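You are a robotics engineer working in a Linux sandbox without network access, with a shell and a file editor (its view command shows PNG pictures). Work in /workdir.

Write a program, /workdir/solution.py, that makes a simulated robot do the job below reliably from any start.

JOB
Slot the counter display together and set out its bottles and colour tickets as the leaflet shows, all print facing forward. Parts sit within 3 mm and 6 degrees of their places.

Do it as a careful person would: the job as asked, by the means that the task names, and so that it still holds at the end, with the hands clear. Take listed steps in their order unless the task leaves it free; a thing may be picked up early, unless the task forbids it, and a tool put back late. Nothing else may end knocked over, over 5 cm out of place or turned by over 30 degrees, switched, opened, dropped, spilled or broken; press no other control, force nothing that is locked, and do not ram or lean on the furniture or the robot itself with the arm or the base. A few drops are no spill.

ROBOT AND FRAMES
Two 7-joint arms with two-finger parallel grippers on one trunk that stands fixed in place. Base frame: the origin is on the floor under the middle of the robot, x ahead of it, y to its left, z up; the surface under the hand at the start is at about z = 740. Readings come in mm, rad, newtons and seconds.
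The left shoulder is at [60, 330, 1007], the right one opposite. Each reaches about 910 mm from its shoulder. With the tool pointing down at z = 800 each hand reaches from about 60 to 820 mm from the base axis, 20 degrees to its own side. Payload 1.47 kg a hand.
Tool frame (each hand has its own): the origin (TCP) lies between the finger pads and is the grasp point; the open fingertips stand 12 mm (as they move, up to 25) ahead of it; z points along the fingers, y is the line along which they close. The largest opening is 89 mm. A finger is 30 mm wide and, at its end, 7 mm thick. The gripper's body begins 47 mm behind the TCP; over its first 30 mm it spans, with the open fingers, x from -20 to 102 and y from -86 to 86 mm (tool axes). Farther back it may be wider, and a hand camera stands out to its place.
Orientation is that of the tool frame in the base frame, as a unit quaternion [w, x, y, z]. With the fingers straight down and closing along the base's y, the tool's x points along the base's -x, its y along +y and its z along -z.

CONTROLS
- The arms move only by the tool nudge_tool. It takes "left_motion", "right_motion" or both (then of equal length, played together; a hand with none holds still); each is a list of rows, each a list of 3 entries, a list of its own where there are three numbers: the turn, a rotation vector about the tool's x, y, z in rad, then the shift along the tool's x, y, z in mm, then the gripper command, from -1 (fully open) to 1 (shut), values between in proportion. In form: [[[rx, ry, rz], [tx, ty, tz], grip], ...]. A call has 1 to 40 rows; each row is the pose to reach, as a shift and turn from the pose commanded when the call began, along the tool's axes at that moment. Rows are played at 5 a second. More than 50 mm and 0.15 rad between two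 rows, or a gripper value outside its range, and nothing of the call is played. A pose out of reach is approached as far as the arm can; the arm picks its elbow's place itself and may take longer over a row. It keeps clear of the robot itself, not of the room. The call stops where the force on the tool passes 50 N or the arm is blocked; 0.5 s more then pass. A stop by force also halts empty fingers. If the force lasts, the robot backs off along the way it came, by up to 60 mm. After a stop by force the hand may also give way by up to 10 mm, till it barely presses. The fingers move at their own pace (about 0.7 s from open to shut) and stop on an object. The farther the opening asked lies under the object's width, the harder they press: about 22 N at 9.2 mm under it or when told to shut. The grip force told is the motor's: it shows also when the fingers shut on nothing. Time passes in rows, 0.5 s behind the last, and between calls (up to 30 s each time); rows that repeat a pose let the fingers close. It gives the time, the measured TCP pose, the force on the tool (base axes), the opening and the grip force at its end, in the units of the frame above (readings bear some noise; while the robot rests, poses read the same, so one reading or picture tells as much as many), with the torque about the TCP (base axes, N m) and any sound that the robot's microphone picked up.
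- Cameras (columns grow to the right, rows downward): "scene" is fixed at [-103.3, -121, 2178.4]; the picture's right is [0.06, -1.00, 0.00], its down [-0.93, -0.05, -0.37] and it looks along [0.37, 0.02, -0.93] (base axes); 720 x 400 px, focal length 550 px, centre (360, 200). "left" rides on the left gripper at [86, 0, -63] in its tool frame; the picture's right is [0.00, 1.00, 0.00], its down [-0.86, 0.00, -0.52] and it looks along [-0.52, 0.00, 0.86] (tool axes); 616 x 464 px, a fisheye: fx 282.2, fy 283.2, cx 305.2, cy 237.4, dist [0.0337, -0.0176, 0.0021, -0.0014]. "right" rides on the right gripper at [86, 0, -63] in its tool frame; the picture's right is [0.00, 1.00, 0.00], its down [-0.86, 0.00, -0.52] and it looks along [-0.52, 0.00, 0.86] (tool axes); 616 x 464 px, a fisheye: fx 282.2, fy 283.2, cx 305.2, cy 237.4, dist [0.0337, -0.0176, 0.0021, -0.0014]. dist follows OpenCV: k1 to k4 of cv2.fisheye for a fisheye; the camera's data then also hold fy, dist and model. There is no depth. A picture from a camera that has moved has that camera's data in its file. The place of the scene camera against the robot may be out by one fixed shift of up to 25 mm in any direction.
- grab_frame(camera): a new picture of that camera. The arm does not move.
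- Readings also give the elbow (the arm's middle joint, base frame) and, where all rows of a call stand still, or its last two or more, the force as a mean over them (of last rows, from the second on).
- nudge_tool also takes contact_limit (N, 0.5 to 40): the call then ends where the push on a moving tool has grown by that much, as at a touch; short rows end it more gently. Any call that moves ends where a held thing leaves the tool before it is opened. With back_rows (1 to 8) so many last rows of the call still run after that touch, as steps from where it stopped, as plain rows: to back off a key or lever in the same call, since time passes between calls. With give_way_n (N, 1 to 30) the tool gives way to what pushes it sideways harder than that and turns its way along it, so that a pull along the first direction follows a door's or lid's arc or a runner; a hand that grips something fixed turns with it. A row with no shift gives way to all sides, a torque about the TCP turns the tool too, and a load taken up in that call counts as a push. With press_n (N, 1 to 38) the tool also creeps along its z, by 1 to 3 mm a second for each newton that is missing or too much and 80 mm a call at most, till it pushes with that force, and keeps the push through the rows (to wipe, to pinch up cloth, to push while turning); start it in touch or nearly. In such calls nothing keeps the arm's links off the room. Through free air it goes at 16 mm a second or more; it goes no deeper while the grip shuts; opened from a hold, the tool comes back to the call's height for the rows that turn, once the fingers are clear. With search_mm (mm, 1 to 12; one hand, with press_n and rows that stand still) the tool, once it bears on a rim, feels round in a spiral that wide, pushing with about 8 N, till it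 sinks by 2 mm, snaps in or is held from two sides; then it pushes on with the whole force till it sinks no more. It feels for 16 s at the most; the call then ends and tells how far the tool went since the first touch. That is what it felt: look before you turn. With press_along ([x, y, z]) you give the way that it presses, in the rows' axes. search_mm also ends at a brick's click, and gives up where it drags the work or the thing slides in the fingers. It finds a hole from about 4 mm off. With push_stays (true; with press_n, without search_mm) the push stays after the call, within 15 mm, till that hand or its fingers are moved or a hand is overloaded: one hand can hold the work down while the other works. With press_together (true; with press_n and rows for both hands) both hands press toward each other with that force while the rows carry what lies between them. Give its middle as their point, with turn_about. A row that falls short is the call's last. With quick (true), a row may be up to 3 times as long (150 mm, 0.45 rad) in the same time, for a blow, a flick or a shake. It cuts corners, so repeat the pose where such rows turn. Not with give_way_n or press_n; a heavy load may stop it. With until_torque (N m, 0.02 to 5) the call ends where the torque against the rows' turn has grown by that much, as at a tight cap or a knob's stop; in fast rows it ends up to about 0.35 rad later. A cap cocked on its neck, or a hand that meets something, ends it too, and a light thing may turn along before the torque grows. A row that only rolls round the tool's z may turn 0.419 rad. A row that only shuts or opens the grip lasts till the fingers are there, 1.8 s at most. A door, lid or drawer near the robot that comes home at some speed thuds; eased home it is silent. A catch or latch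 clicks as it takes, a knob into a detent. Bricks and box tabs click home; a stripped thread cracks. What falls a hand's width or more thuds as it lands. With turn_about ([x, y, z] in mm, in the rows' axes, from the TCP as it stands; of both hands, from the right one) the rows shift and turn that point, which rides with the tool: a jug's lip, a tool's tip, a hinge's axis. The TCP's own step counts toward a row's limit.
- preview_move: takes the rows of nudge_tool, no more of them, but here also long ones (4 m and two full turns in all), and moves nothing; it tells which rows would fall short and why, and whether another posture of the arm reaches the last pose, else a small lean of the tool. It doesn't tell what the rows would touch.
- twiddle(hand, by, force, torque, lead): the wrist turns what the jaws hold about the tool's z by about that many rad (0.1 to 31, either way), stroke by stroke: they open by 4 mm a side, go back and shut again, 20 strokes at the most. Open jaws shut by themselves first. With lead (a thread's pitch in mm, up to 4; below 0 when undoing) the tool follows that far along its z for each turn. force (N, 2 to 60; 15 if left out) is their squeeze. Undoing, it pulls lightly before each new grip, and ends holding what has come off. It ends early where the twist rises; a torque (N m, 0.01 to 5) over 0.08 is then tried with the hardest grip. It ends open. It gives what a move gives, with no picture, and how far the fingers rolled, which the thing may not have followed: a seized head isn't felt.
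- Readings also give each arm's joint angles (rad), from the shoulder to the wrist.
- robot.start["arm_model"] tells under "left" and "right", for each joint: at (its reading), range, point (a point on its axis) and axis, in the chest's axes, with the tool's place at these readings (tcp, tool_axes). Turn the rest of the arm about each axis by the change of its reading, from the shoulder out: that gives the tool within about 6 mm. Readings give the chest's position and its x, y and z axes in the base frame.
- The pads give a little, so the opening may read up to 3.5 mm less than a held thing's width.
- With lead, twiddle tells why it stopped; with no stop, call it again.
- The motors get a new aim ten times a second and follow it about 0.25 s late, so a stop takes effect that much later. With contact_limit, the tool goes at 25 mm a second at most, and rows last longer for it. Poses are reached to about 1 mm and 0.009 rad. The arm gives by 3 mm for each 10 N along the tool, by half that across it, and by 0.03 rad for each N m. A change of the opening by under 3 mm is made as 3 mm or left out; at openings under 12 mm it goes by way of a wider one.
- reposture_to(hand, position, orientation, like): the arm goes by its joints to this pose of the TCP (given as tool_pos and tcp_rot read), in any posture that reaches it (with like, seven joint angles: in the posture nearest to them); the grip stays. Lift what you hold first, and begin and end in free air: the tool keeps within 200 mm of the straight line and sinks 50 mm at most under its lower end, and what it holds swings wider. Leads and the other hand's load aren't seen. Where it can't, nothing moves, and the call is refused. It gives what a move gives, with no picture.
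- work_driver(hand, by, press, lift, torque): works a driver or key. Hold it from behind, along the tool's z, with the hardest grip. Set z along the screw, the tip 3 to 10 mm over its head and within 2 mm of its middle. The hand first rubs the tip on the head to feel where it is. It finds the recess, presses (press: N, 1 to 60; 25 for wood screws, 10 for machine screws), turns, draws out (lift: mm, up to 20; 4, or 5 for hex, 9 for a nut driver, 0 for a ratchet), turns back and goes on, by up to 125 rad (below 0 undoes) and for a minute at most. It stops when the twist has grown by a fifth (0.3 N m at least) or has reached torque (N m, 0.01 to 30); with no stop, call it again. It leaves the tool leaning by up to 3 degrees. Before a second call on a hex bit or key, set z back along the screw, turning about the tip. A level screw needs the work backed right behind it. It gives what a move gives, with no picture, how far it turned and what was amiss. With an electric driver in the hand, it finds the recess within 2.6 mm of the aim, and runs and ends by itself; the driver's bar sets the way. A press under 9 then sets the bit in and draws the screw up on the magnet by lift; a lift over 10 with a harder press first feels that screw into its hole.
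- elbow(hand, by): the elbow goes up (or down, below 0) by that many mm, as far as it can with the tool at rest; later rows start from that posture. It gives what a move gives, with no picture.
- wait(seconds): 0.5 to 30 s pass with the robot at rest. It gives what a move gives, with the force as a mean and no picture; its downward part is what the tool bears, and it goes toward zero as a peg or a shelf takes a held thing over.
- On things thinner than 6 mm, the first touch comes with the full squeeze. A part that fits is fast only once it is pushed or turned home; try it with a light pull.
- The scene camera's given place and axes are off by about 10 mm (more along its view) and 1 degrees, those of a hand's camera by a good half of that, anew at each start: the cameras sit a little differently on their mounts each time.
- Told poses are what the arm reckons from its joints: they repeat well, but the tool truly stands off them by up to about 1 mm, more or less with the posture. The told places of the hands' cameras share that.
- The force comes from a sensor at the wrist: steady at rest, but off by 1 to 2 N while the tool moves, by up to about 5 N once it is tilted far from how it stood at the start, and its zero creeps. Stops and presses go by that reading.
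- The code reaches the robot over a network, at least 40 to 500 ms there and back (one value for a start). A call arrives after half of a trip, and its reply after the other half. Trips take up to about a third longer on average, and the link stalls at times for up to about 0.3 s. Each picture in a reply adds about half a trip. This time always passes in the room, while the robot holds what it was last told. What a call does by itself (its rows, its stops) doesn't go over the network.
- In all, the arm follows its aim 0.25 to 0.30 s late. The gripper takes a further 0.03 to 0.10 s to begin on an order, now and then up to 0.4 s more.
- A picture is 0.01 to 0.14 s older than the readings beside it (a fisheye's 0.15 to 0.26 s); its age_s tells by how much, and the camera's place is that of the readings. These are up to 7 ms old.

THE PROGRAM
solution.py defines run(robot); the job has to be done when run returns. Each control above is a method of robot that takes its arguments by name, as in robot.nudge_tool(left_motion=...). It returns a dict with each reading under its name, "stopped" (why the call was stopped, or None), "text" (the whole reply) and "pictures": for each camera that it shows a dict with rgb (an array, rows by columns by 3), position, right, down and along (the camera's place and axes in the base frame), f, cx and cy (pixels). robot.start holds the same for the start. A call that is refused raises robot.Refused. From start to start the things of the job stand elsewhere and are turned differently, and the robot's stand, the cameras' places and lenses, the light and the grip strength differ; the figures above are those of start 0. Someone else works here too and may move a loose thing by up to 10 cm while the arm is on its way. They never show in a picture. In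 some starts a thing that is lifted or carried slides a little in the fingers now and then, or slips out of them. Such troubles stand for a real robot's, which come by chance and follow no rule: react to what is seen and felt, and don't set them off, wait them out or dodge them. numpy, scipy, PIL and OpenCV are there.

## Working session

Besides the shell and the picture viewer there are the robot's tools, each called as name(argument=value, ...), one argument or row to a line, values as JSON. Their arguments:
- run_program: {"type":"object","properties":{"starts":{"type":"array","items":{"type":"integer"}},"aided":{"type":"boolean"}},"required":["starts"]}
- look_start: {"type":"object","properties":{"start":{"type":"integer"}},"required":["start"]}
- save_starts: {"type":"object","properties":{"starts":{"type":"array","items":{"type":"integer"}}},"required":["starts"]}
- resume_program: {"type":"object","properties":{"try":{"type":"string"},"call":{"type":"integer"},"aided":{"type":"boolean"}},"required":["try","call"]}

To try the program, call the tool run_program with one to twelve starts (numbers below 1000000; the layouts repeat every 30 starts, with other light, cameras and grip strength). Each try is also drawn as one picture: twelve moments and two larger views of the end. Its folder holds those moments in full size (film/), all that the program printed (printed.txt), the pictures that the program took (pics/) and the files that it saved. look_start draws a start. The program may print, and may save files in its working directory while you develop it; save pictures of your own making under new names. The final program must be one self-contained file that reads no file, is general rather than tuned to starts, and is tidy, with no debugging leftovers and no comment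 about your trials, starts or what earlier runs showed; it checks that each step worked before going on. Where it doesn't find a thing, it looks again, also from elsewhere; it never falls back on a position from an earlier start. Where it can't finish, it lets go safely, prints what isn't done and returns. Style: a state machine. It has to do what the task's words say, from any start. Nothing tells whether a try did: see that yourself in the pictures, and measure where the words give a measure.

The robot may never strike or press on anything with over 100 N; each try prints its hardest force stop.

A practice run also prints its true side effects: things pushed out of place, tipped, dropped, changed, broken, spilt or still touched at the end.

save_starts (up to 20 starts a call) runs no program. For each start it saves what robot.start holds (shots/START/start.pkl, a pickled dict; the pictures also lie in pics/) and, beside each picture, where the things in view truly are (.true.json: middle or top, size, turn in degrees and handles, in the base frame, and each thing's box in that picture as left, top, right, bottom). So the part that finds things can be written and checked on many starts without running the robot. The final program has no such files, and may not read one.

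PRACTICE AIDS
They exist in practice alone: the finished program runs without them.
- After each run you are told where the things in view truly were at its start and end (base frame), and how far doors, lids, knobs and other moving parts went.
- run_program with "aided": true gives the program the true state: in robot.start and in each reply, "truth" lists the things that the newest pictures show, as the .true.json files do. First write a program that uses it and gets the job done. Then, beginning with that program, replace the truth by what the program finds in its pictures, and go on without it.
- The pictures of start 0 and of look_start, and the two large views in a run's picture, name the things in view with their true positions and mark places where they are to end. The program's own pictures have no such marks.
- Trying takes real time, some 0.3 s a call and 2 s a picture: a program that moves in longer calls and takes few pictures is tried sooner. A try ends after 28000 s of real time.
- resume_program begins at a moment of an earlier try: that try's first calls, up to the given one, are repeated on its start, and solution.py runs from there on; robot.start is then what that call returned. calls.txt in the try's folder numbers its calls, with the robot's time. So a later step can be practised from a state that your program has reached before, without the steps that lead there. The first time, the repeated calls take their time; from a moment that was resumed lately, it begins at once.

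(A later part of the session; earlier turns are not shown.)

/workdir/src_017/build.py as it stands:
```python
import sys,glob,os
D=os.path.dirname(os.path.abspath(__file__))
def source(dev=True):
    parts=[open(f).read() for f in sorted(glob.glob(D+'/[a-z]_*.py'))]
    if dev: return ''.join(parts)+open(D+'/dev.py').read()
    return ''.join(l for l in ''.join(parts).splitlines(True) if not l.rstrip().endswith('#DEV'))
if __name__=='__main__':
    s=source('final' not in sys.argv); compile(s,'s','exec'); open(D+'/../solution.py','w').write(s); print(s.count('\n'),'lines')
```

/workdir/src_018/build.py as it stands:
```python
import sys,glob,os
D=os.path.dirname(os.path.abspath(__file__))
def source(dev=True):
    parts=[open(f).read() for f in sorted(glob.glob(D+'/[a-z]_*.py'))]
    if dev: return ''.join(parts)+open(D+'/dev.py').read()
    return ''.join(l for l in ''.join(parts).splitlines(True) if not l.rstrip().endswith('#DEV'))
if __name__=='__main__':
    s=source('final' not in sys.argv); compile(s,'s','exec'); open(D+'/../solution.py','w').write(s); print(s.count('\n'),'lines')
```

```bash
cd /workdir; cp -r src src_019; ls runs | tail -20; for s in 62 70 73; do echo == $s; bash w/lg.sh 019_$s 2>&1 | head -70; done
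```

```text
017_start39
017_start49
017_start51
017_start55
017_start57
018_start60
018_start62
018_start64
018_start66
018_start67
018_start69
018_start70
018_start71
018_start72
018_start73
018_start74
018_start75
019_start62
019_start70
019_start73
== 62
 135 #63 found header sign [0.9] [ 95.7 290.6 -19.1] r[ 0.  -1.9 -0.1] err [-0.4  1.4 -2.9] tilt 2
 183 #72 NOTE harness drop left side panel 8 13 [685. -50. 891.]
 188 #74 TROUBLE the left side panel left the fingers
 204 #81 == search left side panel real 296
 256 #101 found left side panel [-0.76] [-13.7 -56.7   1.7] r[-88.4  15.9 -15.5] err [ 0.1  0.4 -1.7] tilt 90
 490 #205 NOTE harness drop right side panel 4 6 [ 690. -169.  876.]
 493 #207 TROUBLE the right side panel left the fingers
 508 #215 == search right side panel real 697
 564 #237 found right side panel [-0.78] [  15.3 -163.     1.8] r[-89.1   1.3  -0.5] err [ 0.2 -0.7 -1.1] tilt 90
 878 #380 END ['middle rail', 'rear rail', 'front sign', 'header sign', 'cream tier', 'gold tier', 'tall amber bottle', 'tall blue bottle', 'tall white bottle', 'tall black bo
== 70
 194 #75 NOTE harness drop left side panel 7 13 [668.  70. 904.]
 198 #77 TROUBLE the left side panel left the fingers
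 207 #81 == search left side panel real 287
 260 #105 found left side panel [0.06] None
 296 #123 found left side panel [-0.77] [  18.8 -215.8  -18.1] r[0.6 0.1 0.2] err [-0.5 -0.  -0.7] tilt 0
 465 #195 f10 hover 1 0.1 right side panel mv [-0.1  0.2  0. ] [ 0.6  0.  -0.1] [  19.4 -215.7  -18.6] r[ 0.7 -0.  -0. ] err [-187.  -142.    -2.2] tilt 90
 465 #195 == search right side panel real 567
 528 #224 found right side panel [0.06] None
 572 #240 found right side panel [-0.57] [232.4 -24.1 -18.2] r[   9.5    7.4 -154. ] err [19.4 42.  -3.6] tilt 90
 647 #270 found right side panel [-0.53] [135.2 -74.4  51.8] r[ 4.8 80.5 -7.5] err [-1.7 -9.6  8. ] tilt 90
 722 #298 f14 close 8 0.66 right side panel mv [-2.   0.1  0.5] [-8.   9.2  1.7] [135.3 -74.3  53.9] r[-0.1 89.9  0.1] err [ 0.   0.2 -1.4] tilt 90
 975 #410 END ['middle rail', 'rear rail', 'front sign', 'header sign', 'cream tier', 'gold tier', 'tall amber bottle', 'tall blue bottle', 'tall white bottle', 'tall black bo
== 73
 172 #80 NOTE harness drop left side panel 10 13 [663.  63. 900.]
 175 #82 TROUBLE the left side panel left the fingers
 185 #87 == search left side panel real 286
 247 #114 found left side panel [-0.68] [33.1 18.6 -0.8] r[ 0.   0.  -0.1] err [-0.5  0.2 -0.7] tilt 0
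 346 #155 f6 held 2 0.72 left side panel mv [3.3 0.2 4.5] [ 0.2 -1.   0.2] err [0.1 0.1 0.1] tilt 0
 392 #182 NOTE harness drop right side panel 5 8 [ 637. -145.  908.]
 397 #184 TROUBLE the right side panel left the fingers
 410 #192 == search right side panel real 554
 452 #212 found right side panel [0.16, 0.17, -0.79] [  14.9 -190.2  -18.6] r[ 0.   0.1 -1.2] err [-0.6  0.4 -0.7] tilt 0
 654 #320 END ['middle rail', 'rear rail', 'front sign', 'header sign', 'cream tier', 'gold tier', 'tall amber bottle', 'tall blue bottle', 'tall white bottle', 'tall black bo
```

```bash
cd /workdir; wc -l src/*.py; cat w/h_live.py w/h1.py w/mk.sh w/lg.sh
```

```text
   334 src/a_geometry.py
   345 src/b_vision.py
     8 src/build.py
   341 src/c_arm.py
   306 src/d_plan.py
    92 src/dev.py
   827 src/e_job.py
    18 src/resume.py
  2271 total

# ---- practice harness: lets a carried part fall, to practise the recovery
def harness(job, wanted, rng):
    carry=job.carry
    def dropping():
        arm,place=job.grasp.arm,job.place
        if job.grasp.spin is None or place.thing.astray or not wanted(job): return carry()
        target=place.goal(job.base)@turn('z',job.grasp.spin); arm.sag=SAG
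        hover=perch(arm,target@arm.grip,place.depth+18+SAG,job.obstacles(),None,9)
        job.go_home(job.other(arm))
        legs=hover is not None and arm.route(hover,job.surroundings(arm),arm.read('opening'))
        if not legs: return carry()
        poses=[p for l in legs for p in l]; k=max(1,int(rng.uniform(*SHARE)*len(poses)))
        arm.follow([poses[:k]],job.surroundings(arm))
        here=arm.pose; rows=[unscrew(inverse(here)@p) for p in (poses[k:k+3]+[poses[-1]]*3)[:3]]
        DEV.note('NOTE harness drop',place.thing.name,k,len(poses),here[:3,3].round()); DROPS.append(place.thing.name)
        job.link.call('nudge_tool',**{arm.name+'_motion':[[r[3:].tolist(),r[:3].tolist(),float(1-2*(arm.width+16)/89)] for r in rows]})
        arm.asked_axes=arm.pose[:3,:3]; arm.set_fingers(0)
        raise Trouble('harness: nothing fell')
    dropping.__name__='carry'; job.carry=dropping
DROPS=[]; SHARE=(.15,1)
def run(robot):
    job=Job(robot); rng=np.random.default_rng(int(abs(sum(robot.start['left_tool_pos']))*10))
    setup(job,rng)
    job.run(job.raise_arms)
SHARE=(.5,.9)
def setup(job,rng):
    harness(job,lambda j:j.place.thing.kind=='panel' and j.place.thing.name not in DROPS,rng)
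    choose=job.choose
    def limited():
        if all(t.done or t.given_up for t in job.things[:2]) or job.troubles>7: return job.stop
        return choose()
    limited.__name__='choose'; job.choose=limited
cd /workdir; python src/build.py; cat w/h_live.py w/$1 >> solution.py; python -m py_compile solution.py && echo built
#!/bin/bash
# brief log: only odd things
python3 - "$@" <<'P'
import sys,re,glob
run=sys.argv[1]; d=run if '/' in run else sorted(glob.glob('/workdir/runs/%s*start%s'%tuple(run.split('_'))))[0]
L=open(d+'/log.txt').read().split('\n'); cur=''; low=0; last=None; rep=0
def out(s):
    global last,rep
    k=re.sub(r'^\s*\d+ #\d+ ','',s)
    if k==last: rep+=1; return
    if rep: print(f'    (x{rep} more)'); rep=0
    last=k; print(s[:175])
for l in L:
    w=l.split()
    if len(w)<3: continue
    k=w[2]
    if k=='low':
        if 'MET' in l: low+=1
        continue
    if k=='==' :
        if low>4: out(f'     [{cur}: {low} contacts]')
        low=0
        if w[3]=='approach': cur=' '.join(w[4:-2])
        if w[3] in('search','put_back'): out(l)
        continue
    if k=='found':
        sh=[float(x) for x in re.search(r'\[(.*?)\]',l).group(1).split(',') if x.strip()] or [0]
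        e=re.search(r'err \[(.*?)\]',l)
        if max(sh)<.55 or (e and 'ticket' not in l and max(abs(float(x)) for x in e.group(1).split())>2.5): out(l)
    elif re.match(r'f\d+',k):
        e=re.search(r'err \[(.*?)\]',l); m=re.search(r'moved \[(.*?)\] \[(.*?)\]',l)
        mv=max(abs(float(x)) for x in m.group(1).split()); rt=max(abs(float(x)) for x in m.group(2).split())
        if float(w[5])<.4 or (e and 'ticket' not in cur and max(abs(float(x)) for x in e.group(1).split())>2.5) or mv>4 or rt>3: out(l.replace(' moved',' '+cur+' mv'))
    elif k=='misfit':
        if float(w[3])>2 or float(w[4])>2.5: out(l+' '+cur)
    elif k in('TROUBLE','STOP','END','SOUND','NOTE'): out(l)
P
```

```bash
cd /workdir; cat src/a_geometry.py
```

```text
"""Builds the counter display and sets out its bottles and tickets, in the leaflet's order.

The hand cameras are calibrated on the display's base. Every part is found by fitting its outline
to pictures, carried by one hand while the other watches, felt into its place and checked again.
Lengths are in mm, poses are 4 x 4 matrices, and a part's origin is the middle of its foot.
"""
import functools
import itertools

import cv2
import numpy as np
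from scipy.ndimage import distance_transform_edt
from scipy.spatial.transform import Rotation


# ---------------------------------------------------------------- poses and boxes

UP = np.array([0., 0, 1])


def frame(place=(0, 0, 0), axes=np.eye(3)):
    pose = np.eye(4)
    pose[:3, :3], pose[:3, 3] = axes, place
    return pose


def shift(x, y, z):
    return frame((x, y, z))


def turn(axis, degrees):
    a, b = {'x': (1, 2), 'y': (2, 0), 'z': (0, 1)}[axis]
    pose = np.eye(4)
    pose[a, a] = pose[b, b] = np.cos(np.radians(degrees))
    pose[b, a] = np.sin(np.radians(degrees))
    pose[a, b] = -pose[b, a]
    return pose


def inverse(pose):
    return np.linalg.inv(pose)


def carried(pose, points):
    return np.asarray(points, float) @ pose[:3, :3].T + pose[:3, 3]


def screw(step):
    """The pose for a shift and a rotation vector."""
    return frame(step[:3], Rotation.from_rotvec(step[3:]).as_matrix())


def unscrew(pose):
    return np.r_[pose[:3, 3], Rotation.from_matrix(pose[:3, :3]).as_rotvec()]


def apart(a, b):
    """Distance and angle (degrees) between two poses."""
    cosine = ((a[:3, :3] * b[:3, :3]).sum() - 1) / 2
    return np.linalg.norm(a[:3, 3] - b[:3, 3]), np.degrees(np.arccos(np.clip(cosine, -1, 1)))


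def raised(pose, height, way=UP):
    return frame(way * height) @ pose


def backed(pose, distance):
    return pose @ shift(0, 0, -distance)


def heading(pose):
    """Turn about the vertical in degrees, told by the pose's y axis."""
    return np.degrees(np.arctan2(-pose[0, 1], pose[1, 1]))


def wrapped(degrees):
    return (degrees + 180) % 360 - 180


def unit(vectors):
    return vectors / (np.linalg.norm(vectors, axis=-1, keepdims=True) + 1e-9)


def dot(a, b):
    return (a * b).sum(-1, keepdims=True)


def square_to(axis, vectors):
    """The direction of what is left of the vectors without their part along the axis."""
    return unit(vectors - axis * dot(vectors, axis))


def ramp(value, zero, one):
    return np.clip((value - zero) / (one - zero), 0, 1)


SIDES = np.array([frame(axes=axes) for axes in Rotation.create_group('O').as_matrix().round()])


def blocks(*spans):
    """Boxes from (x0, x1, y0, y1, z0, z1); each is five rows: middle, three axes, half sizes."""
    spans = np.array(spans, float).reshape(-1, 3, 2)
    boxes = np.zeros((len(spans), 5, 3))
    boxes[:, 0], boxes[:, 1:4], boxes[:, 4] = spans.mean(2), np.eye(3), abs(spans[..., 1] - spans[..., 0]) / 2
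    return boxes


def bar(start, end, side, width, depth):
    """A box round a line, with its width toward side; it overhangs both ends by half its depth."""
    along = unit(end - start)
    side = square_to(along, side)
    half = np.linalg.norm(end - start) / 2 + depth / 2, width / 2, depth / 2
    return np.array([[(start + end) / 2, along, side, np.cross(along, side), half]])


def placed(pose, boxes):
    moved = boxes.copy()
    moved[:, :4] = boxes[:, :4] @ pose[:3, :3].T
    moved[:, 0] += pose[:3, 3]
    return moved


def grown(boxes, by):
    larger = boxes.copy()
    larger[:, 4] = np.maximum(boxes[:, 4] + by, .1)
    return larger


def joined(*groups):
    return np.concatenate([np.zeros((0, 5, 3)), *groups])


def extents(boxes):
    return (abs(boxes[:, 1:4]) * boxes[:, 4, :, None]).sum(1)


def inside(points, boxes):
    local = np.einsum('pbk,bik->pbi', points[:, None] - boxes[:, 0], boxes[:, 1:4])
    return (abs(local) <= boxes[:, 4]).all(2).any(1)


def clearance(these, those, enough=30.):
    """A lower bound of the gap between two sets of boxes, by separating axes."""
    rough = abs(these[:, None, 0] - those[:, 0]) - extents(these)[:, None] - extents(those)
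    i, j = np.nonzero(rough.max(2) < enough)
    if not len(i):
        return enough
    a, b = these[i], those[j]
    axes = np.concatenate([a[:, 1:4], b[:, 1:4], unit(np.cross(a[:, 1:4, None], b[:, None, 1:4])).reshape(-1, 9, 3)], 1)
    gap = abs(axes @ (a[:, 0] - b[:, 0])[..., None])
    for box in (a, b):
        gap -= abs(axes @ box[:, 1:4].transpose(0, 2, 1)) @ box[:, 4, :, None]
    return min(enough, float(gap.max(1).min()))


def hidden(eye, points, boxes):
    """Which of the points have a box between them and the eye."""
    covered = np.zeros(len(points), bool)
    offset, rays = boxes[:, 0] - eye, points - eye
    distance, radius = np.linalg.norm(offset, axis=1), np.linalg.norm(boxes[:, 4], axis=1)
    cone = np.where(distance > radius, np.sqrt(np.maximum(distance ** 2 - radius ** 2, 0)), -np.inf)
    i, j = np.nonzero(unit(rays) @ offset.T >= cone)
    origin = np.einsum('bik,bk->bi', boxes[:, 1:4], -offset)[j]
    ray = np.einsum('nik,nk->ni', boxes[j, 1:4], rays[i]) + 1e-9
    near, far = (-np.sign(ray) * boxes[j, 4] - origin) / ray, (np.sign(ray) * boxes[j, 4] - origin) / ray
    covered[i[np.maximum(near.max(1), 0) < np.minimum(far.min(1), 1)]] = True
    return covered


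# ---------------------------------------------------------------- the kit

class Shape:
    """Boxes that stand for a part's body, and wires that give its outline from any side.

    A wire is a point of an edge, its direction, the normals of the faces beside it, the radius it
    is rounded with, and the part's colour there.
    """

    def __init__(self, boxes, wires, slack=.3):
        self.boxes, self.core = boxes, grown(boxes, -slack)
        self.points, self.along, self.one, self.other, self.radius, self.colours = map(np.array, zip(*wires))
        self.height = (boxes[:, 0, 2] + extents(boxes)[:, 2]).max()
        self.middle = np.average(boxes[:, 0], axis=0, weights=boxes[:, 4].prod(1))
        self.weight = 8e-5 * boxes[:, 4].prod(1).sum()
        self.half = (abs(boxes[:, 0] - (0, 0, self.height / 2)) + extents(boxes)).max(0)

    def outline(self, eye, some=slice(None)):
        """Outline points, outward normals, and which of them count for an eye in the part's frame."""
        one, other = self.one[some], self.other[some]
        normal = unit(np.cross(self.along[some], self.points[some] - eye[..., None, :]))
        normal *= np.where((normal * (one + other)).sum(-1) < 0, -1, 1)[..., None]
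        counts = ((normal * one).sum(-1) >= -.01) & ((normal * other).sum(-1) >= -.01)
        return self.points[some] + normal * self.radius[some, None], normal, counts


def spread(half, pitch):
    count = max(1, round(2 * half / pitch))
    return (np.arange(count) + .5) / count * 2 * half - half


def box_wires(boxes, colour, pitch, margin=0.):
    wires, axes = [], np.eye(3)
    for box, k, s, t in itertools.product(boxes, range(3), (-1, 1), (-1, 1)):
        one, other = s * axes[k - 1], t * axes[k - 2]
        if box[4, k] > margin + 1:
            points = box[0] + (one + other) * box[4] + spread(box[4, k] - margin, pitch)[:, None] * axes[k]
            buried = inside(points + .2 * (one - other), boxes) | inside(points + .2 * (other - one), boxes)
            wires += [(point, axes[k], one, other, 0, colour) for point in points[~buried]]
    return wires


def slot_wires(middle, half, colour):
    wires, axes = [], np.eye(3)
    for k, s in itertools.product(range(2), (-1, 1)):
        out = s * axes[k]
        wires += [(middle - out * half[k] + t * axes[1 - k], axes[1 - k], out, out, 0, colour)
                  for t in spread(half[1 - k] - .5, 6)]
    return wires


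def compass(count):
    """Level directions all round, each with the one square to it."""
    return [turn('z', 360 * k / count)[:3, :2].T for k in range(count)]


def ring_wires(radius, height, rounding, up, colour):
    return [(out * (radius - rounding) + [0, 0, height - up * rounding], along, out, (0, 0, up), rounding, colour)
            for out, along in compass(28)]


SIDE, COLUMNS = 112., (78., 26., -26., -78.)
PANEL_X, TICKET_X, MARK_X, TICKET_DEPTH = 9., -84., -90.5, 12.
MAT_Z, TABLE_Z = -18., -26.
CAP_RADIUS, CAP_HEIGHT, POCKET_DEPTH = 13.2, 18.5, 8.
POCKET_RADIUS = {'cream': 17., 'gold': 19.5}
ORDER = ('amber', 'blue', 'white', 'black')


def base_shape():
    boxes = blocks((-95, 95, -132, 132, MAT_Z, 0))
    wires = [w for w in box_wires(boxes, 'white', 8) if w[0][2] == 0]
    for y in (SIDE, -SIDE):
        wires += slot_wires(np.array([PANEL_X, y, 0]), (45.4, 3.4), 'white')
    for y in COLUMNS:
        wires += slot_wires(np.array([TICKET_X, y, 0]), (2, 17.5), 'white')
    return Shape(boxes, wires)


def panel_shape():
    steps = [(-80, 46), (-72.4, 30), (-67.6, 46), (-44.5, 64), (-30.5, 46), (-22.9, 30), (-18.1, 46), (-8, 82),
             (15.5, 100), (29.5, 82), (37.1, 66), (41.9, 82), (53, 142), (64.1, 113), (68.9, 142), (80, 0)]
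    boxes = blocks((-45, 45, -3, 3, 0, 12), *[(a, b, -3, 3, 12, top) for (a, top), (b, _) in zip(steps, steps[1:])])
    return Shape(boxes, box_wires(boxes, 'teal', 6))


def strip_shape(height, colour):
    ends = [(-2, 2, s * a, s * b, foot, height) for s in (-1, 1) for a, b, foot in ((108.5, 115.5, 16), (115.5, 124, 0))]
    boxes = blocks((-2, 2, -108.5, 108.5, 0, height), *ends)
    return Shape(boxes, box_wires(boxes, colour, 6))


def tier_shape(colour):
    boxes = blocks((-25, 25, -124, 124, 0, 12))
    slots = [w for y in (SIDE, -SIDE) for z in (0, 12) for w in slot_wires(np.array([0, y, z]), (7.4, 3.4), colour)]
    pockets = [((0, y, 12) - out * POCKET_RADIUS[colour], along, out, out, 0, colour)
               for y in COLUMNS for out, along in compass(14)]
    return Shape(boxes, box_wires(boxes, colour, 8) + slots + pockets)


def bottle_shape(radius, height, colour):
    cap, neck, none = 'black' if colour == 'black' else 'white', height - CAP_HEIGHT, np.zeros(3)
    wires = (ring_wires(radius, 0, 4, -1, colour) + ring_wires(radius, neck - 2, 7, 1, colour)
             + ring_wires(CAP_RADIUS, neck, .5, -1, cap) + ring_wires(CAP_RADIUS, height, 1, 1, cap))
    for s in (-1, 1):
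        wires += [((0, 0, z), (0, 0, s), none, none, radius, colour) for z in np.arange(6, neck - 9, 5)]
        wires += [((0, 0, z), (0, 0, s), none, none, CAP_RADIUS, cap) for z in np.arange(neck + 2, height - 1, 3)]
    slabs = blocks(*[(-.92 * r, .92 * r, -.53 * r, .53 * r, foot, top)
                     for r, foot, top in ((radius, 0, neck - 4), (CAP_RADIUS, neck - 4, height))])
    return Shape(joined(*[placed(turn('z', angle), slabs) for angle in (0, 60, 120)]), wires, slack=2.5)


def ticket_shape(colour):
    boxes = blocks((-1.5, 1.5, -17, 17, 0, 32))
    return Shape(boxes, box_wires(boxes, colour, 2.5, margin=2.5))


# The work place, from the base's top as it is first found: where the holders are, and what must not be touched.
PANEL_HOLDERS = [shift(19.5, y, MAT_Z) for y in (-170, -216)]
STRIP_HOLDERS = [shift(x, 290, MAT_Z) for x in (-18.4, 19.6, 57.6, 95.6)]
TICKET_HOLDERS = [shift(-160.4, y, MAT_Z) for y in (96, 32, -32, -96)]
DISPLAY = blocks((-95, 95, -132, 132, 0, 250))
MAT = blocks((-224, 123, -440, 432, TABLE_Z, MAT_Z))
TABLE = blocks((-247, 450, -678, 680, TABLE_Z - 30, TABLE_Z))
WALL = blocks((-1200, 700, -900, -692, -700, 900))
LEAFLET = placed(shift(145, -390, TABLE_Z) @ turn('y', 30), blocks((-5, 90, -275, 275, 0, 310)))
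CLOTH = blocks((110, 400, 380, 680, TABLE_Z, 60))
HOLDERS = joined(
    *[placed(at, blocks((x - 8, x + 8, s * 3.5, s * 9.5, 0, 10))) for at in PANEL_HOLDERS for x in (-32, 32) for s in (-1, 1)],
    *[placed(at, blocks((s * 2.5, s * 8.5, y - 8, y + 8, 0, 10))) for at in STRIP_HOLDERS for y in (-80, 80) for s in (-1, 1)],
    *[placed(at, blocks((s * 2, s * 8, -13, 13, 0, 10))) for at in TICKET_HOLDERS for s in (-1, 1)])


class Thing:
    """A part: its pose (None while it is not found), and where it stands in the job.

    A part is vouched for when it has been missed, and then found again in the same place.
    It is astray from when it is found as it fell until it has been set down again.
    lettering is the height, half length and half size of the line printed on its front.
    """

    def __init__(self, name, kind, shape, colour, diameter=0., lettering=None):
        self.name, self.kind, self.shape, self.colour, self.diameter = name, kind, shape, colour, diameter
        self.lettering, self.pose, self.last_pose = lettering, None, None
        self.done, self.given_up, self.vouched, self.astray = False, False, False, False

    def lose(self):
        self.pose, self.last_pose, self.done, self.astray = None, self.pose, False, False

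    def last_place(self):
        return carried(self.last_pose, self.shape.middle)

    def lies(self):
        return self.pose[2, 2] < .7

    def boxes(self):
        return placed(self.pose, self.shape.boxes)

    def middle(self):
        return carried(self.pose, self.shape.middle)

    def turned(self, *turns):
        """Its pose after each of the turns about its own centre."""
        centre = shift(0, 0, self.shape.height / 2)
        return [self.pose @ centre @ rotation @ inverse(centre) for rotation in turns]
```

```bash
cd /workdir; cat src/b_vision.py
```

```text
# ---------------------------------------------------------------- pictures

# Hue, its spread (degrees), and the least saturation of each colour.
HUES = {'teal': (177, 22, .25), 'green': (135, 30, .13), 'pink': (350, 20, .14), 'gold': (40, 13, .4),
        'cream': (45, 20, .1), 'amber': (15, 14, .4), 'blue': (230, 16, .38)}
VIEW_DOUBT = np.array([.45, .45, .45, .0013, .0013, .0013])
MOUNT_DOUBT = np.array([6, 6, 6, .012, .012, .012])


class Camera:
    """What is learnt about a hand camera: how it sits on its mount, and its colour cast."""

    def __init__(self, picture):
        self.mount = np.eye(4)
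        self.balance_on(picture)

    def balance_on(self, picture):
        pixels = picture['rgb'].reshape(-1, 3)[::7].astype(float)
        pixels = pixels[(pixels.max(1) < 250) & (pixels.min(1) > .6 * pixels.max(1))]
        light = pixels[pixels.sum(1) > np.percentile(pixels.sum(1), 80)]
        cast = np.median(light / light.mean(1, keepdims=True), axis=0)
        self.balance = (np.array([1.02, 1.005, .975]) / cast).astype(np.float32)


class View:
    """A fisheye picture, with the robot's parts that stood in the way when it was taken."""

    def __init__(self, picture, camera, robot_boxes):
        u, _, v = np.linalg.svd(np.array([picture['right'], picture['down'], picture['along']], float).T)
        self.told, self.camera = frame(picture['position'], u @ v), camera
        self.robot_boxes = np.array([box for box in robot_boxes if not inside(self.told[None, :3, 3], grown(box[None], 10))[0]])
        self.focal, self.centre = np.array([picture['f'], picture['fy']]), np.array([picture['cx'], picture['cy']])
        self.lens, self.error = picture['dist'], np.eye(4)
        rgb = cv2.GaussianBlur(picture['rgb'].astype(np.float32), (0, 0), .7)
        clipped = ramp(rgb, 232, 250)
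        rgb *= camera.balance
        rgb += (rgb.max(2, keepdims=True) - rgb) * clipped
        self.rgb, self.matches = rgb / np.float32(np.percentile(rgb[::4, ::4].mean(2), 92)), {}
        self.glare = clipped.max(2)

    @property
    def pose(self):
        return self.told @ self.camera.mount @ self.error

    def project(self, points):
        local = carried(inverse(self.pose), points)
        radius = np.hypot(local[..., 0], local[..., 1]) + 1e-9
        angle = np.arctan2(radius, local[..., 2])
        square, k = np.minimum(angle, 1.4) ** 2, self.lens
        bent = angle * (1 + square * (k[0] + square * (k[1] + square * (k[2] + square * k[3]))))
        return local[..., :2] * (bent / radius)[..., None] * self.focal + self.centre

    def shows(self, pixels):
        size = np.array(self.rgb.shape[1::-1])
        return ((pixels > 5) & (pixels < size - 6)).all(-1) & (np.linalg.norm(pixels - self.centre, axis=-1) < 300)

    def match(self, colour):
        """How well each pixel agrees with a colour, from 0 to 1."""
        if colour not in self.matches:
            hue, saturation, value = cv2.split(cv2.cvtColor(self.rgb, cv2.COLOR_RGB2HSV))
            if colour == 'white':
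                match = ramp(saturation, .32, .2) * ramp(value, .15, .3)
                match *= ramp((self.rgb[..., 2] - self.rgb[..., 0]) / (value + .01), .13, .06)
            elif colour == 'black':
                match = ramp(value, .42, .22) * ramp(saturation * value, .09, .05)
            else:
                middle, width, least = HUES[colour]
                match = ramp(abs(wrapped(hue - middle)), 1.4 * width, .8 * width) * ramp(saturation, .7 * least, 1.2 * least)
                match *= ramp(saturation * value, .015, .035)
                if colour == 'cream':
                    match = np.maximum(match * ramp(value, .25, .4), .7 * self.glare) * ramp(saturation, .55, .42)
            self.matches[colour] = match.astype(np.float32)
        return self.matches[colour]

    def matching(self, colours, pixels):
        """Agreement at pixels whose first index runs along colours."""
        result = np.zeros(pixels.shape[:-1], np.float32)
        for colour in set(colours):
            result[colours == colour] = sample(self.match(colour), pixels[colours == colour])
        return result


def sample(image, pixels):
    flat = pixels.reshape(-1, 2).astype(np.float32)
    padded = np.zeros((len(flat) // 1024 + 1, 1024, 2), np.float32)
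    padded.reshape(-1, 2)[:len(flat)] = flat
    values = cv2.remap(image, padded, None, cv2.INTER_LINEAR)
    return values.reshape(-1, *image.shape[2:])[:len(flat)].reshape(pixels.shape[:-1] + image.shape[2:])


def contrast(one, other):
    return np.linalg.norm(one - other, axis=-1) / (.35 + (one + other).mean(-1) / 2)


def visible(view, thing, others):
    """The outline of a thing as far as a view can show it: wires, points, normals."""
    eye = view.pose[:3, 3]
    points, normals, counts = thing.shape.outline(carried(inverse(thing.pose), eye))
    points, normals = carried(thing.pose, points), normals @ thing.pose[:3, :3].T
    wires = np.nonzero(counts & view.shows(view.project(points)))[0]
    points, normals = points[wires], normals[wires]
    free = ~hidden(eye, points, joined(placed(thing.pose, thing.shape.core), grown(view.robot_boxes, 1.5)))
    forward = points + 2 * unit(eye - points)
    free &= ~hidden(eye, forward, others) & ~hidden(eye, forward - 1.5 * normals, others)
    return wires[free], points[free], normals[free]


def trace(view, thing, others, reach):
    """Looks for the thing's edge across its expected outline, up to reach steps either way.

    A step is a pixel, or more where the thing is near or round. Edges that have the thing's colour
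    inside are preferred, but others count too, since glossy faces mirror what is near them.
    """
    wires, points, normals = visible(view, thing, others)
    pixels, colours, radius = view.project(points), thing.shape.colours[wires], thing.shape.radius[wires, None]
    per_mm = (view.project(points + .1 * normals) - pixels) / .1
    size = np.clip(np.linalg.norm(per_mm, axis=1, keepdims=True) * np.where(radius > 3, .9, .45), 1, 2.2)
    across, steps = unit(per_mm), np.arange(-reach - 3, reach + 3.1, .5)
    line = pixels[:, None] + steps[:, None] * (across * size)[:, None]
    rgb, match = sample(view.rgb, line), view.matching(colours, line)
    deep = view.matching(colours, view.project(points - np.minimum(radius, 8) * normals))[:, None] * (radius > 3)

    def part(values, offset):
        return values[:, 6 + offset:len(steps) - 6 + offset]

    below, here, above = (np.linalg.norm(part(rgb, k + 1) - part(rgb, k - 1), axis=-1) for k in (-1, 0, 1))
    within, without = np.maximum(part(match, -3) + part(match, -5), 1.2 * deep) / 2, (part(match, 3) + part(match, 5)) / 2
    strength = contrast(part(rgb, -3), part(rgb, 3))
    worth = (here >= below) & (here > above) & (strength > np.where(within > .35, .06, .1))
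    merit = worth * np.maximum(within * (1 - .75 * without), .15) * strength / (strength + .25) * np.exp(-.5 * (steps[6:-6] / reach) ** 2)
    rows, best = np.arange(len(wires)), merit.argmax(1)
    a, b, c = below[rows, best], here[rows, best], above[rows, best]
    offset = steps[6 + best] + .25 * np.clip((c - a) / (2 * b - a - c + 1e-9), -1, 1)
    found, trust = merit[rows, best] > 0, np.where(within[rows, best] > .35, 1, .5)
    edges = carried(inverse(thing.pose), points), normals, pixels + offset[:, None] * across * size, across / size, trust
    return len(wires), *(values[found] for values in edges)


def fit(views, doubts, surroundings, reaches=(6, 4, 2.5, 2), pivots=None, mounts=False):
    """Moves things so that their outlines agree with the views.

    doubts gives for each thing how far it may be off (three shifts, three turns) about its pivot,
    which is its own pose unless pivots names another. surroundings(thing) gives what may hide it.
    With mounts the cameras' seats are fitted too. Returns, for each thing, how many points of its
    outline were found, and how many should be visible.
    """
    things, cameras = list(doubts), list(dict.fromkeys(view.camera for view in views)) if mounts else []
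    slot = {item: slice(6 * k, 6 * k + 6) for k, item in enumerate([*things, *views, *cameras])}
    doubt = np.concatenate([*[doubts[thing] for thing in things], *[VIEW_DOUBT] * len(views), *[MOUNT_DOUBT] * len(cameras)])
    pivot = {thing: screw(unscrew((pivots or {}).get(thing, thing.pose))) for thing in things}
    rest = {thing: screw(unscrew(inverse(pivot[thing]) @ thing.pose)) for thing in things}
    seats, state = {camera: camera.mount for camera in cameras}, np.zeros(len(doubt))
    for view in views:
        view.error = np.eye(4)

    def leverage(pose, points, slopes):
        return np.hstack([slopes @ pose[:3, :3], np.cross(points - pose[:3, 3], slopes) @ pose[:3, :3]])

    for reach in reaches:
        traces = {}
        for thing in things:
            others = surroundings(thing)
            traces.update({(thing, view): trace(view, thing, others, reach) for view in views})
        for width in (.6 * reach, .35 * reach, .2 * reach, .2 * reach):
            matrix, pull, hits = np.diag(doubt ** -2.), -state / doubt ** 2, dict.fromkeys(things, 0)
            for (thing, view), (_, local, normals, seen, across, trust) in traces.items():
                points = carried(thing.pose, local)
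                pixels = view.project(points)
                miss = ((seen - pixels) * across).sum(1)
                slopes = normals * ((view.project(points + .1 * normals) - pixels) * across).sum(1, keepdims=True) / .1
                rows = np.zeros((len(points), len(doubt)))
                rows[:, slot[thing]] = leverage(pivot[thing] @ screw(state[slot[thing]]), points, slopes)
                rows[:, slot[view]] = -leverage(view.pose, points, slopes)
                if mounts:
                    rows[:, slot[view.camera]] = rows[:, slot[view]]
                weights = trust / (1 + (miss / width) ** 2) / max(1, reach / 2.5) ** 2
                matrix += rows.T @ (rows * weights[:, None])
                pull += rows.T @ (miss * weights)
                hits[thing] += trust[abs(miss) < 1.1].sum()
            state += np.linalg.solve(matrix, pull)
            for thing in things:
                thing.pose = pivot[thing] @ screw(state[slot[thing]]) @ rest[thing]
            for view in views:
                view.error = screw(state[slot[view]])
            for camera in cameras:
                camera.mount = seats[camera] @ screw(state[slot[camera]])
    return {thing: (hits[thing], sum(traces[thing, view][0] for view in views)) for thing in things}


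def share_of(hits, count):
    """The share of an outline that was found, marked down where little of it shows."""
    return hits / (count + 8)


def sweep(views, thing, poses, depth, others, count=150):
    """Scores many poses of a thing: its colour depth mm inside the outline, and a change across it."""
    shape, axes, places = thing.shape, poses[:, :3, :3], poses[:, None, :3, 3]
    some = np.random.default_rng(0).permutation(len(shape.points))[:count]
    gained, asked = np.zeros(len(poses)), np.zeros(len(poses))
    for view in views:
        eye = view.pose[:3, 3]
        points, normals, counts = shape.outline(((eye - places) @ axes)[:, 0], some)
        points, normals = points @ axes.transpose(0, 2, 1) + places, normals @ axes.transpose(0, 2, 1)
        which, wires = np.nonzero(counts)
        points, normals = points[which, wires], normals[which, wires]
        inner, outer = view.project(points - depth * normals), view.project(points + depth * normals)
        free = view.shows(inner) & view.shows(outer)
        cells, back = np.unique(np.round(points[free] / 8).astype(np.int64) @ [1, 1 << 12, 1 << 24], True, True)[1:]
        probes = points[free][cells]
        free[free] = ~hidden(eye, probes + 12 * unit(eye - probes), joined(others, view.robot_boxes))[back]
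        which, colours, inner, outer = which[free], shape.colours[some][wires[free]], inner[free], outer[free]
        change = contrast(sample(view.rgb, inner), sample(view.rgb, outer))
        score = view.matching(colours, inner) * (1 - .3 * view.matching(colours, outer)) * change / (change + .1)
        gained += np.bincount(which, score, len(poses))
        asked += np.bincount(which, minlength=len(poses))
    return gained / (asked + .15 * asked.max() + 1)


def tinted(views, colour, points):
    """Which points show the colour, with some edge near by, in most of the views that reach them."""
    agree, shown = np.zeros(len(points)), np.zeros(len(points))
    for view in views:
        pixels = view.project(points)
        free = view.shows(pixels) & ~hidden(view.pose[:3, 3], points, view.robot_boxes)
        edges = cv2.morphologyEx(view.rgb.mean(2), cv2.MORPH_GRADIENT, np.ones((3, 3))) > .06
        likely = cv2.dilate(view.match(colour), np.ones((5, 5))) * cv2.dilate(edges.astype(np.uint8), np.ones((61, 61)))
        agree += free * sample(likely, pixels)
        shown += free
    return agree > .55 * np.maximum(shown, 1)


def likeliest(views, thing, poses, depth, others, count):
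    """The best few of the poses, no two alike."""
    scores = np.concatenate([np.zeros(0)] + [sweep(views, thing, poses[k:k + 3000], depth, others)
                                             for k in range(0, len(poses), 3000)])
    middles, best = poses[:, :3, :3] @ thing.shape.middle + poses[:, :3, 3], []
    while len(best) < count and len(scores) and scores.max() > .12:
        k = scores.argmax()
        best.append(poses[k])
        alike = (np.linalg.norm(middles - middles[k], axis=1) < 4 * depth) & ((poses * poses[k])[:, :3, :3].sum((1, 2)) > 2.5)
        scores[alike] = 0
    return best


def lattice(origin, xs, ys, attitudes=(np.eye(4),)):
    """Every attitude at every point of a grid in the x-y plane of origin."""
    poses = np.tile(np.array(attitudes)[:, None], (1, len(xs) * len(ys), 1, 1))
    poses[..., :2, 3] += np.array(np.meshgrid(xs, ys)).reshape(2, -1).T
    return origin @ poses.reshape(-1, 4, 4)


def around(half, step):
    return np.arange(-half, half + step / 2, step)


# ---------------------------------------------------------------- fallen parts

def hull(views, colour, points, screens):
    """Which points show the colour, or glare next to it, in nearly all the views that see them; and how far from its rim."""
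    shown, within = np.zeros((len(views), len(points)), bool), np.zeros((len(views), len(points)), np.float32)
    for k, view in enumerate(views):
        pixels, match = view.project(points), view.match(colour)
        match = np.maximum(match, view.glare * (cv2.dilate(match, np.ones((25, 25))) > .6))
        patch = cv2.erode(cv2.dilate(match, np.ones((7, 7))), np.ones((5, 5))) > .4
        scale = np.linalg.norm(points - view.pose[:3, 3], axis=1) / view.focal[0]
        shown[k], within[k] = view.shows(pixels), sample(distance_transform_edt(patch).astype(np.float32), pixels) * scale
    likely = np.nonzero((within * shown > .3).sum(0) >= 2)[0]
    for some, (k, view) in itertools.product(np.array_split(likely, 1 + len(likely) // 8000), enumerate(views)):
        shown[k, some] &= ~hidden(view.pose[:3, 3], points[some], joined(screens, view.robot_boxes))
    agree = (within * shown > .3).sum(0)
    return agree >= np.maximum(2, .7 * shown.sum(0)), (np.minimum(within, 40) * shown).sum(0) / np.maximum(agree, 1)


def bred(poses, scores, count, shape, size, chance):
    """The best few poses, no two alike, each with a dozen more that lie about size from it."""
    poses = poses[np.argsort(-scores)[:40 * count]]
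    features = np.hstack([poses[:, :3, :3] @ shape.middle + poses[:, :3, 3], poses[:, :3, 1:3].reshape(-1, 6) * shape.half.max() / 1.5])
    poses = poses[np.sort(np.unique(np.round(features / (3 * size)), axis=0, return_index=True)[1])[:count]]
    parents = np.repeat(poses, 12, 0)
    steps = chance.normal(0, size, (len(parents), 6)) * chance.choice((.3, 1, 1, 2.5), (len(parents), 1))
    levers = np.maximum(np.roll(shape.half, 1), np.roll(shape.half, 2))
    offspring = parents.copy()
    offspring[:, :3, :3] = parents[:, :3, :3] @ Rotation.from_rotvec(1.5 * steps[:, 3:] / levers).as_matrix()
    offspring[:, :3, 3] += (parents - offspring)[:, :3, :3] @ shape.middle + steps[:, :3]
    return np.concatenate([poses, offspring])


def homed(views, thing, poses, others, count):
    """The best few poses near the given ones, by a random search that narrows down."""
    chance = np.random.default_rng(0)
    for depth, kept in ((5, 300), (4, 200), (3, 120), (2.5, 80), (2, 60)):
        scores = np.concatenate([sweep(views, thing, poses[k:k + 3000], depth, others, 60) for k in range(0, len(poses), 3000)])
        poses = bred(poses, scores, min(kept, 20 + len(poses) // 20), thing.shape, depth / 2, chance)
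    return likeliest(views, thing, poses, 2, others, count)


def tumbled(views, thing, floor, span, screens, barred):
    """Poses of any attitude, within span of a point of the floor, in which the thing would fill what shows its colour."""
    chance, shape, step, count = np.random.default_rng(0), thing.shape, 4., 200000
    size = np.array([2 * (span + shape.half.max()), 2 * (span + shape.half.max()), 260]) // step
    corner, cells = floor - size * step * (.5, .5, 0), np.indices(size.astype(int)).reshape(3, -1).T
    filled, within = hull(views, thing.colour, corner + step * cells, screens)
    filled[filled] = ~inside(corner + step * cells[filled], barred)
    middles = (corner + step * cells)[filled]
    middles = middles[np.linalg.norm((middles - floor)[:, :2], axis=1) < span]
    if len(middles) < 10:
        return np.zeros((0, 4, 4))
    distances = np.minimum(step * distance_transform_edt(~filled.reshape(size.astype(int))), 25)
    distances += .5 * np.maximum(within * filled - 2 * shape.half.min() - 2, 0).reshape(distances.shape)
    body = chance.permutation(shape.points[shape.colours == thing.colour])[:40]

    def filling(poses):
        points = body @ poses[:, :3, :3].transpose(0, 2, 1) + poses[:, None, :3, 3] - corner
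        index = np.clip(np.round(points / step), 0, size - 1).astype(int)
        return np.minimum(points[..., 2].min(1), 0) - distances[index[..., 0], index[..., 1], index[..., 2]].mean(1)

    odds = (abs(SIDES[:, 2, :3]) @ shape.half) ** -.7
    odds[SIDES[:, 2, 2] > .5] = odds.max()
    tilts = Rotation.from_rotvec(chance.normal(0, 1, (count, 3)) * chance.choice((.01, .15, .5), (count, 1)))
    poses = SIDES[chance.choice(len(SIDES), count, p=odds / odds.sum())]
    poses[:, :3, :3] = (tilts * Rotation.from_rotvec(chance.uniform(0, 7, (count, 1)) * (0, 0, 1))).as_matrix() @ poses[:, :3, :3]
    poses[:, :3, 3] = chance.choice(middles, count)
    poses[:, :3, 3] += chance.uniform(-2, 2, (count, 3)) - poses[:, :3, :3] @ shape.middle
    for size_of_step, kept in ((6, 3000), (4, 3000), (3, 3000), (2, 3000), (1.5, 600)):
        scores = np.concatenate([filling(poses[k:k + 20000]) for k in range(0, len(poses), 20000)])
        poses = bred(poses, scores, kept, shape, size_of_step, chance)
    return poses


def lettering(views, thing, pose, others):
    """How plainly the views show print where the thing would have it at this pose; None if they do not see that face."""
    height, half, size = thing.lettering
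    across, heights = np.meshgrid(around(half, 1), height + size * np.array([-1.8, 1.8, -.5, 0, .5]))
    points, plain = carried(pose, np.stack([0 * across - thing.shape.half[0], across, heights], -1)), []
    for view in views:
        eye, pixels = view.pose[:3, 3], view.project(points)
        covered = hidden(eye, points.reshape(-1, 3), joined(others, grown(view.robot_boxes, 2))).reshape(5, -1)
        free = (view.shows(pixels) & ~covered).all(0)
        if unit(points.mean((0, 1)) - eye) @ pose[:3, 0] > .4 and free.mean() > .35:
            grey = sample(view.rgb.mean(2), pixels[:, free])
            marks = abs(grey[2:] - np.clip(grey[2:], grey[:2].min(0), grey[:2].max(0)))
            plain.append(marks.mean() / (.05 + grey.mean()))
    return np.mean(plain) if plain else None
```

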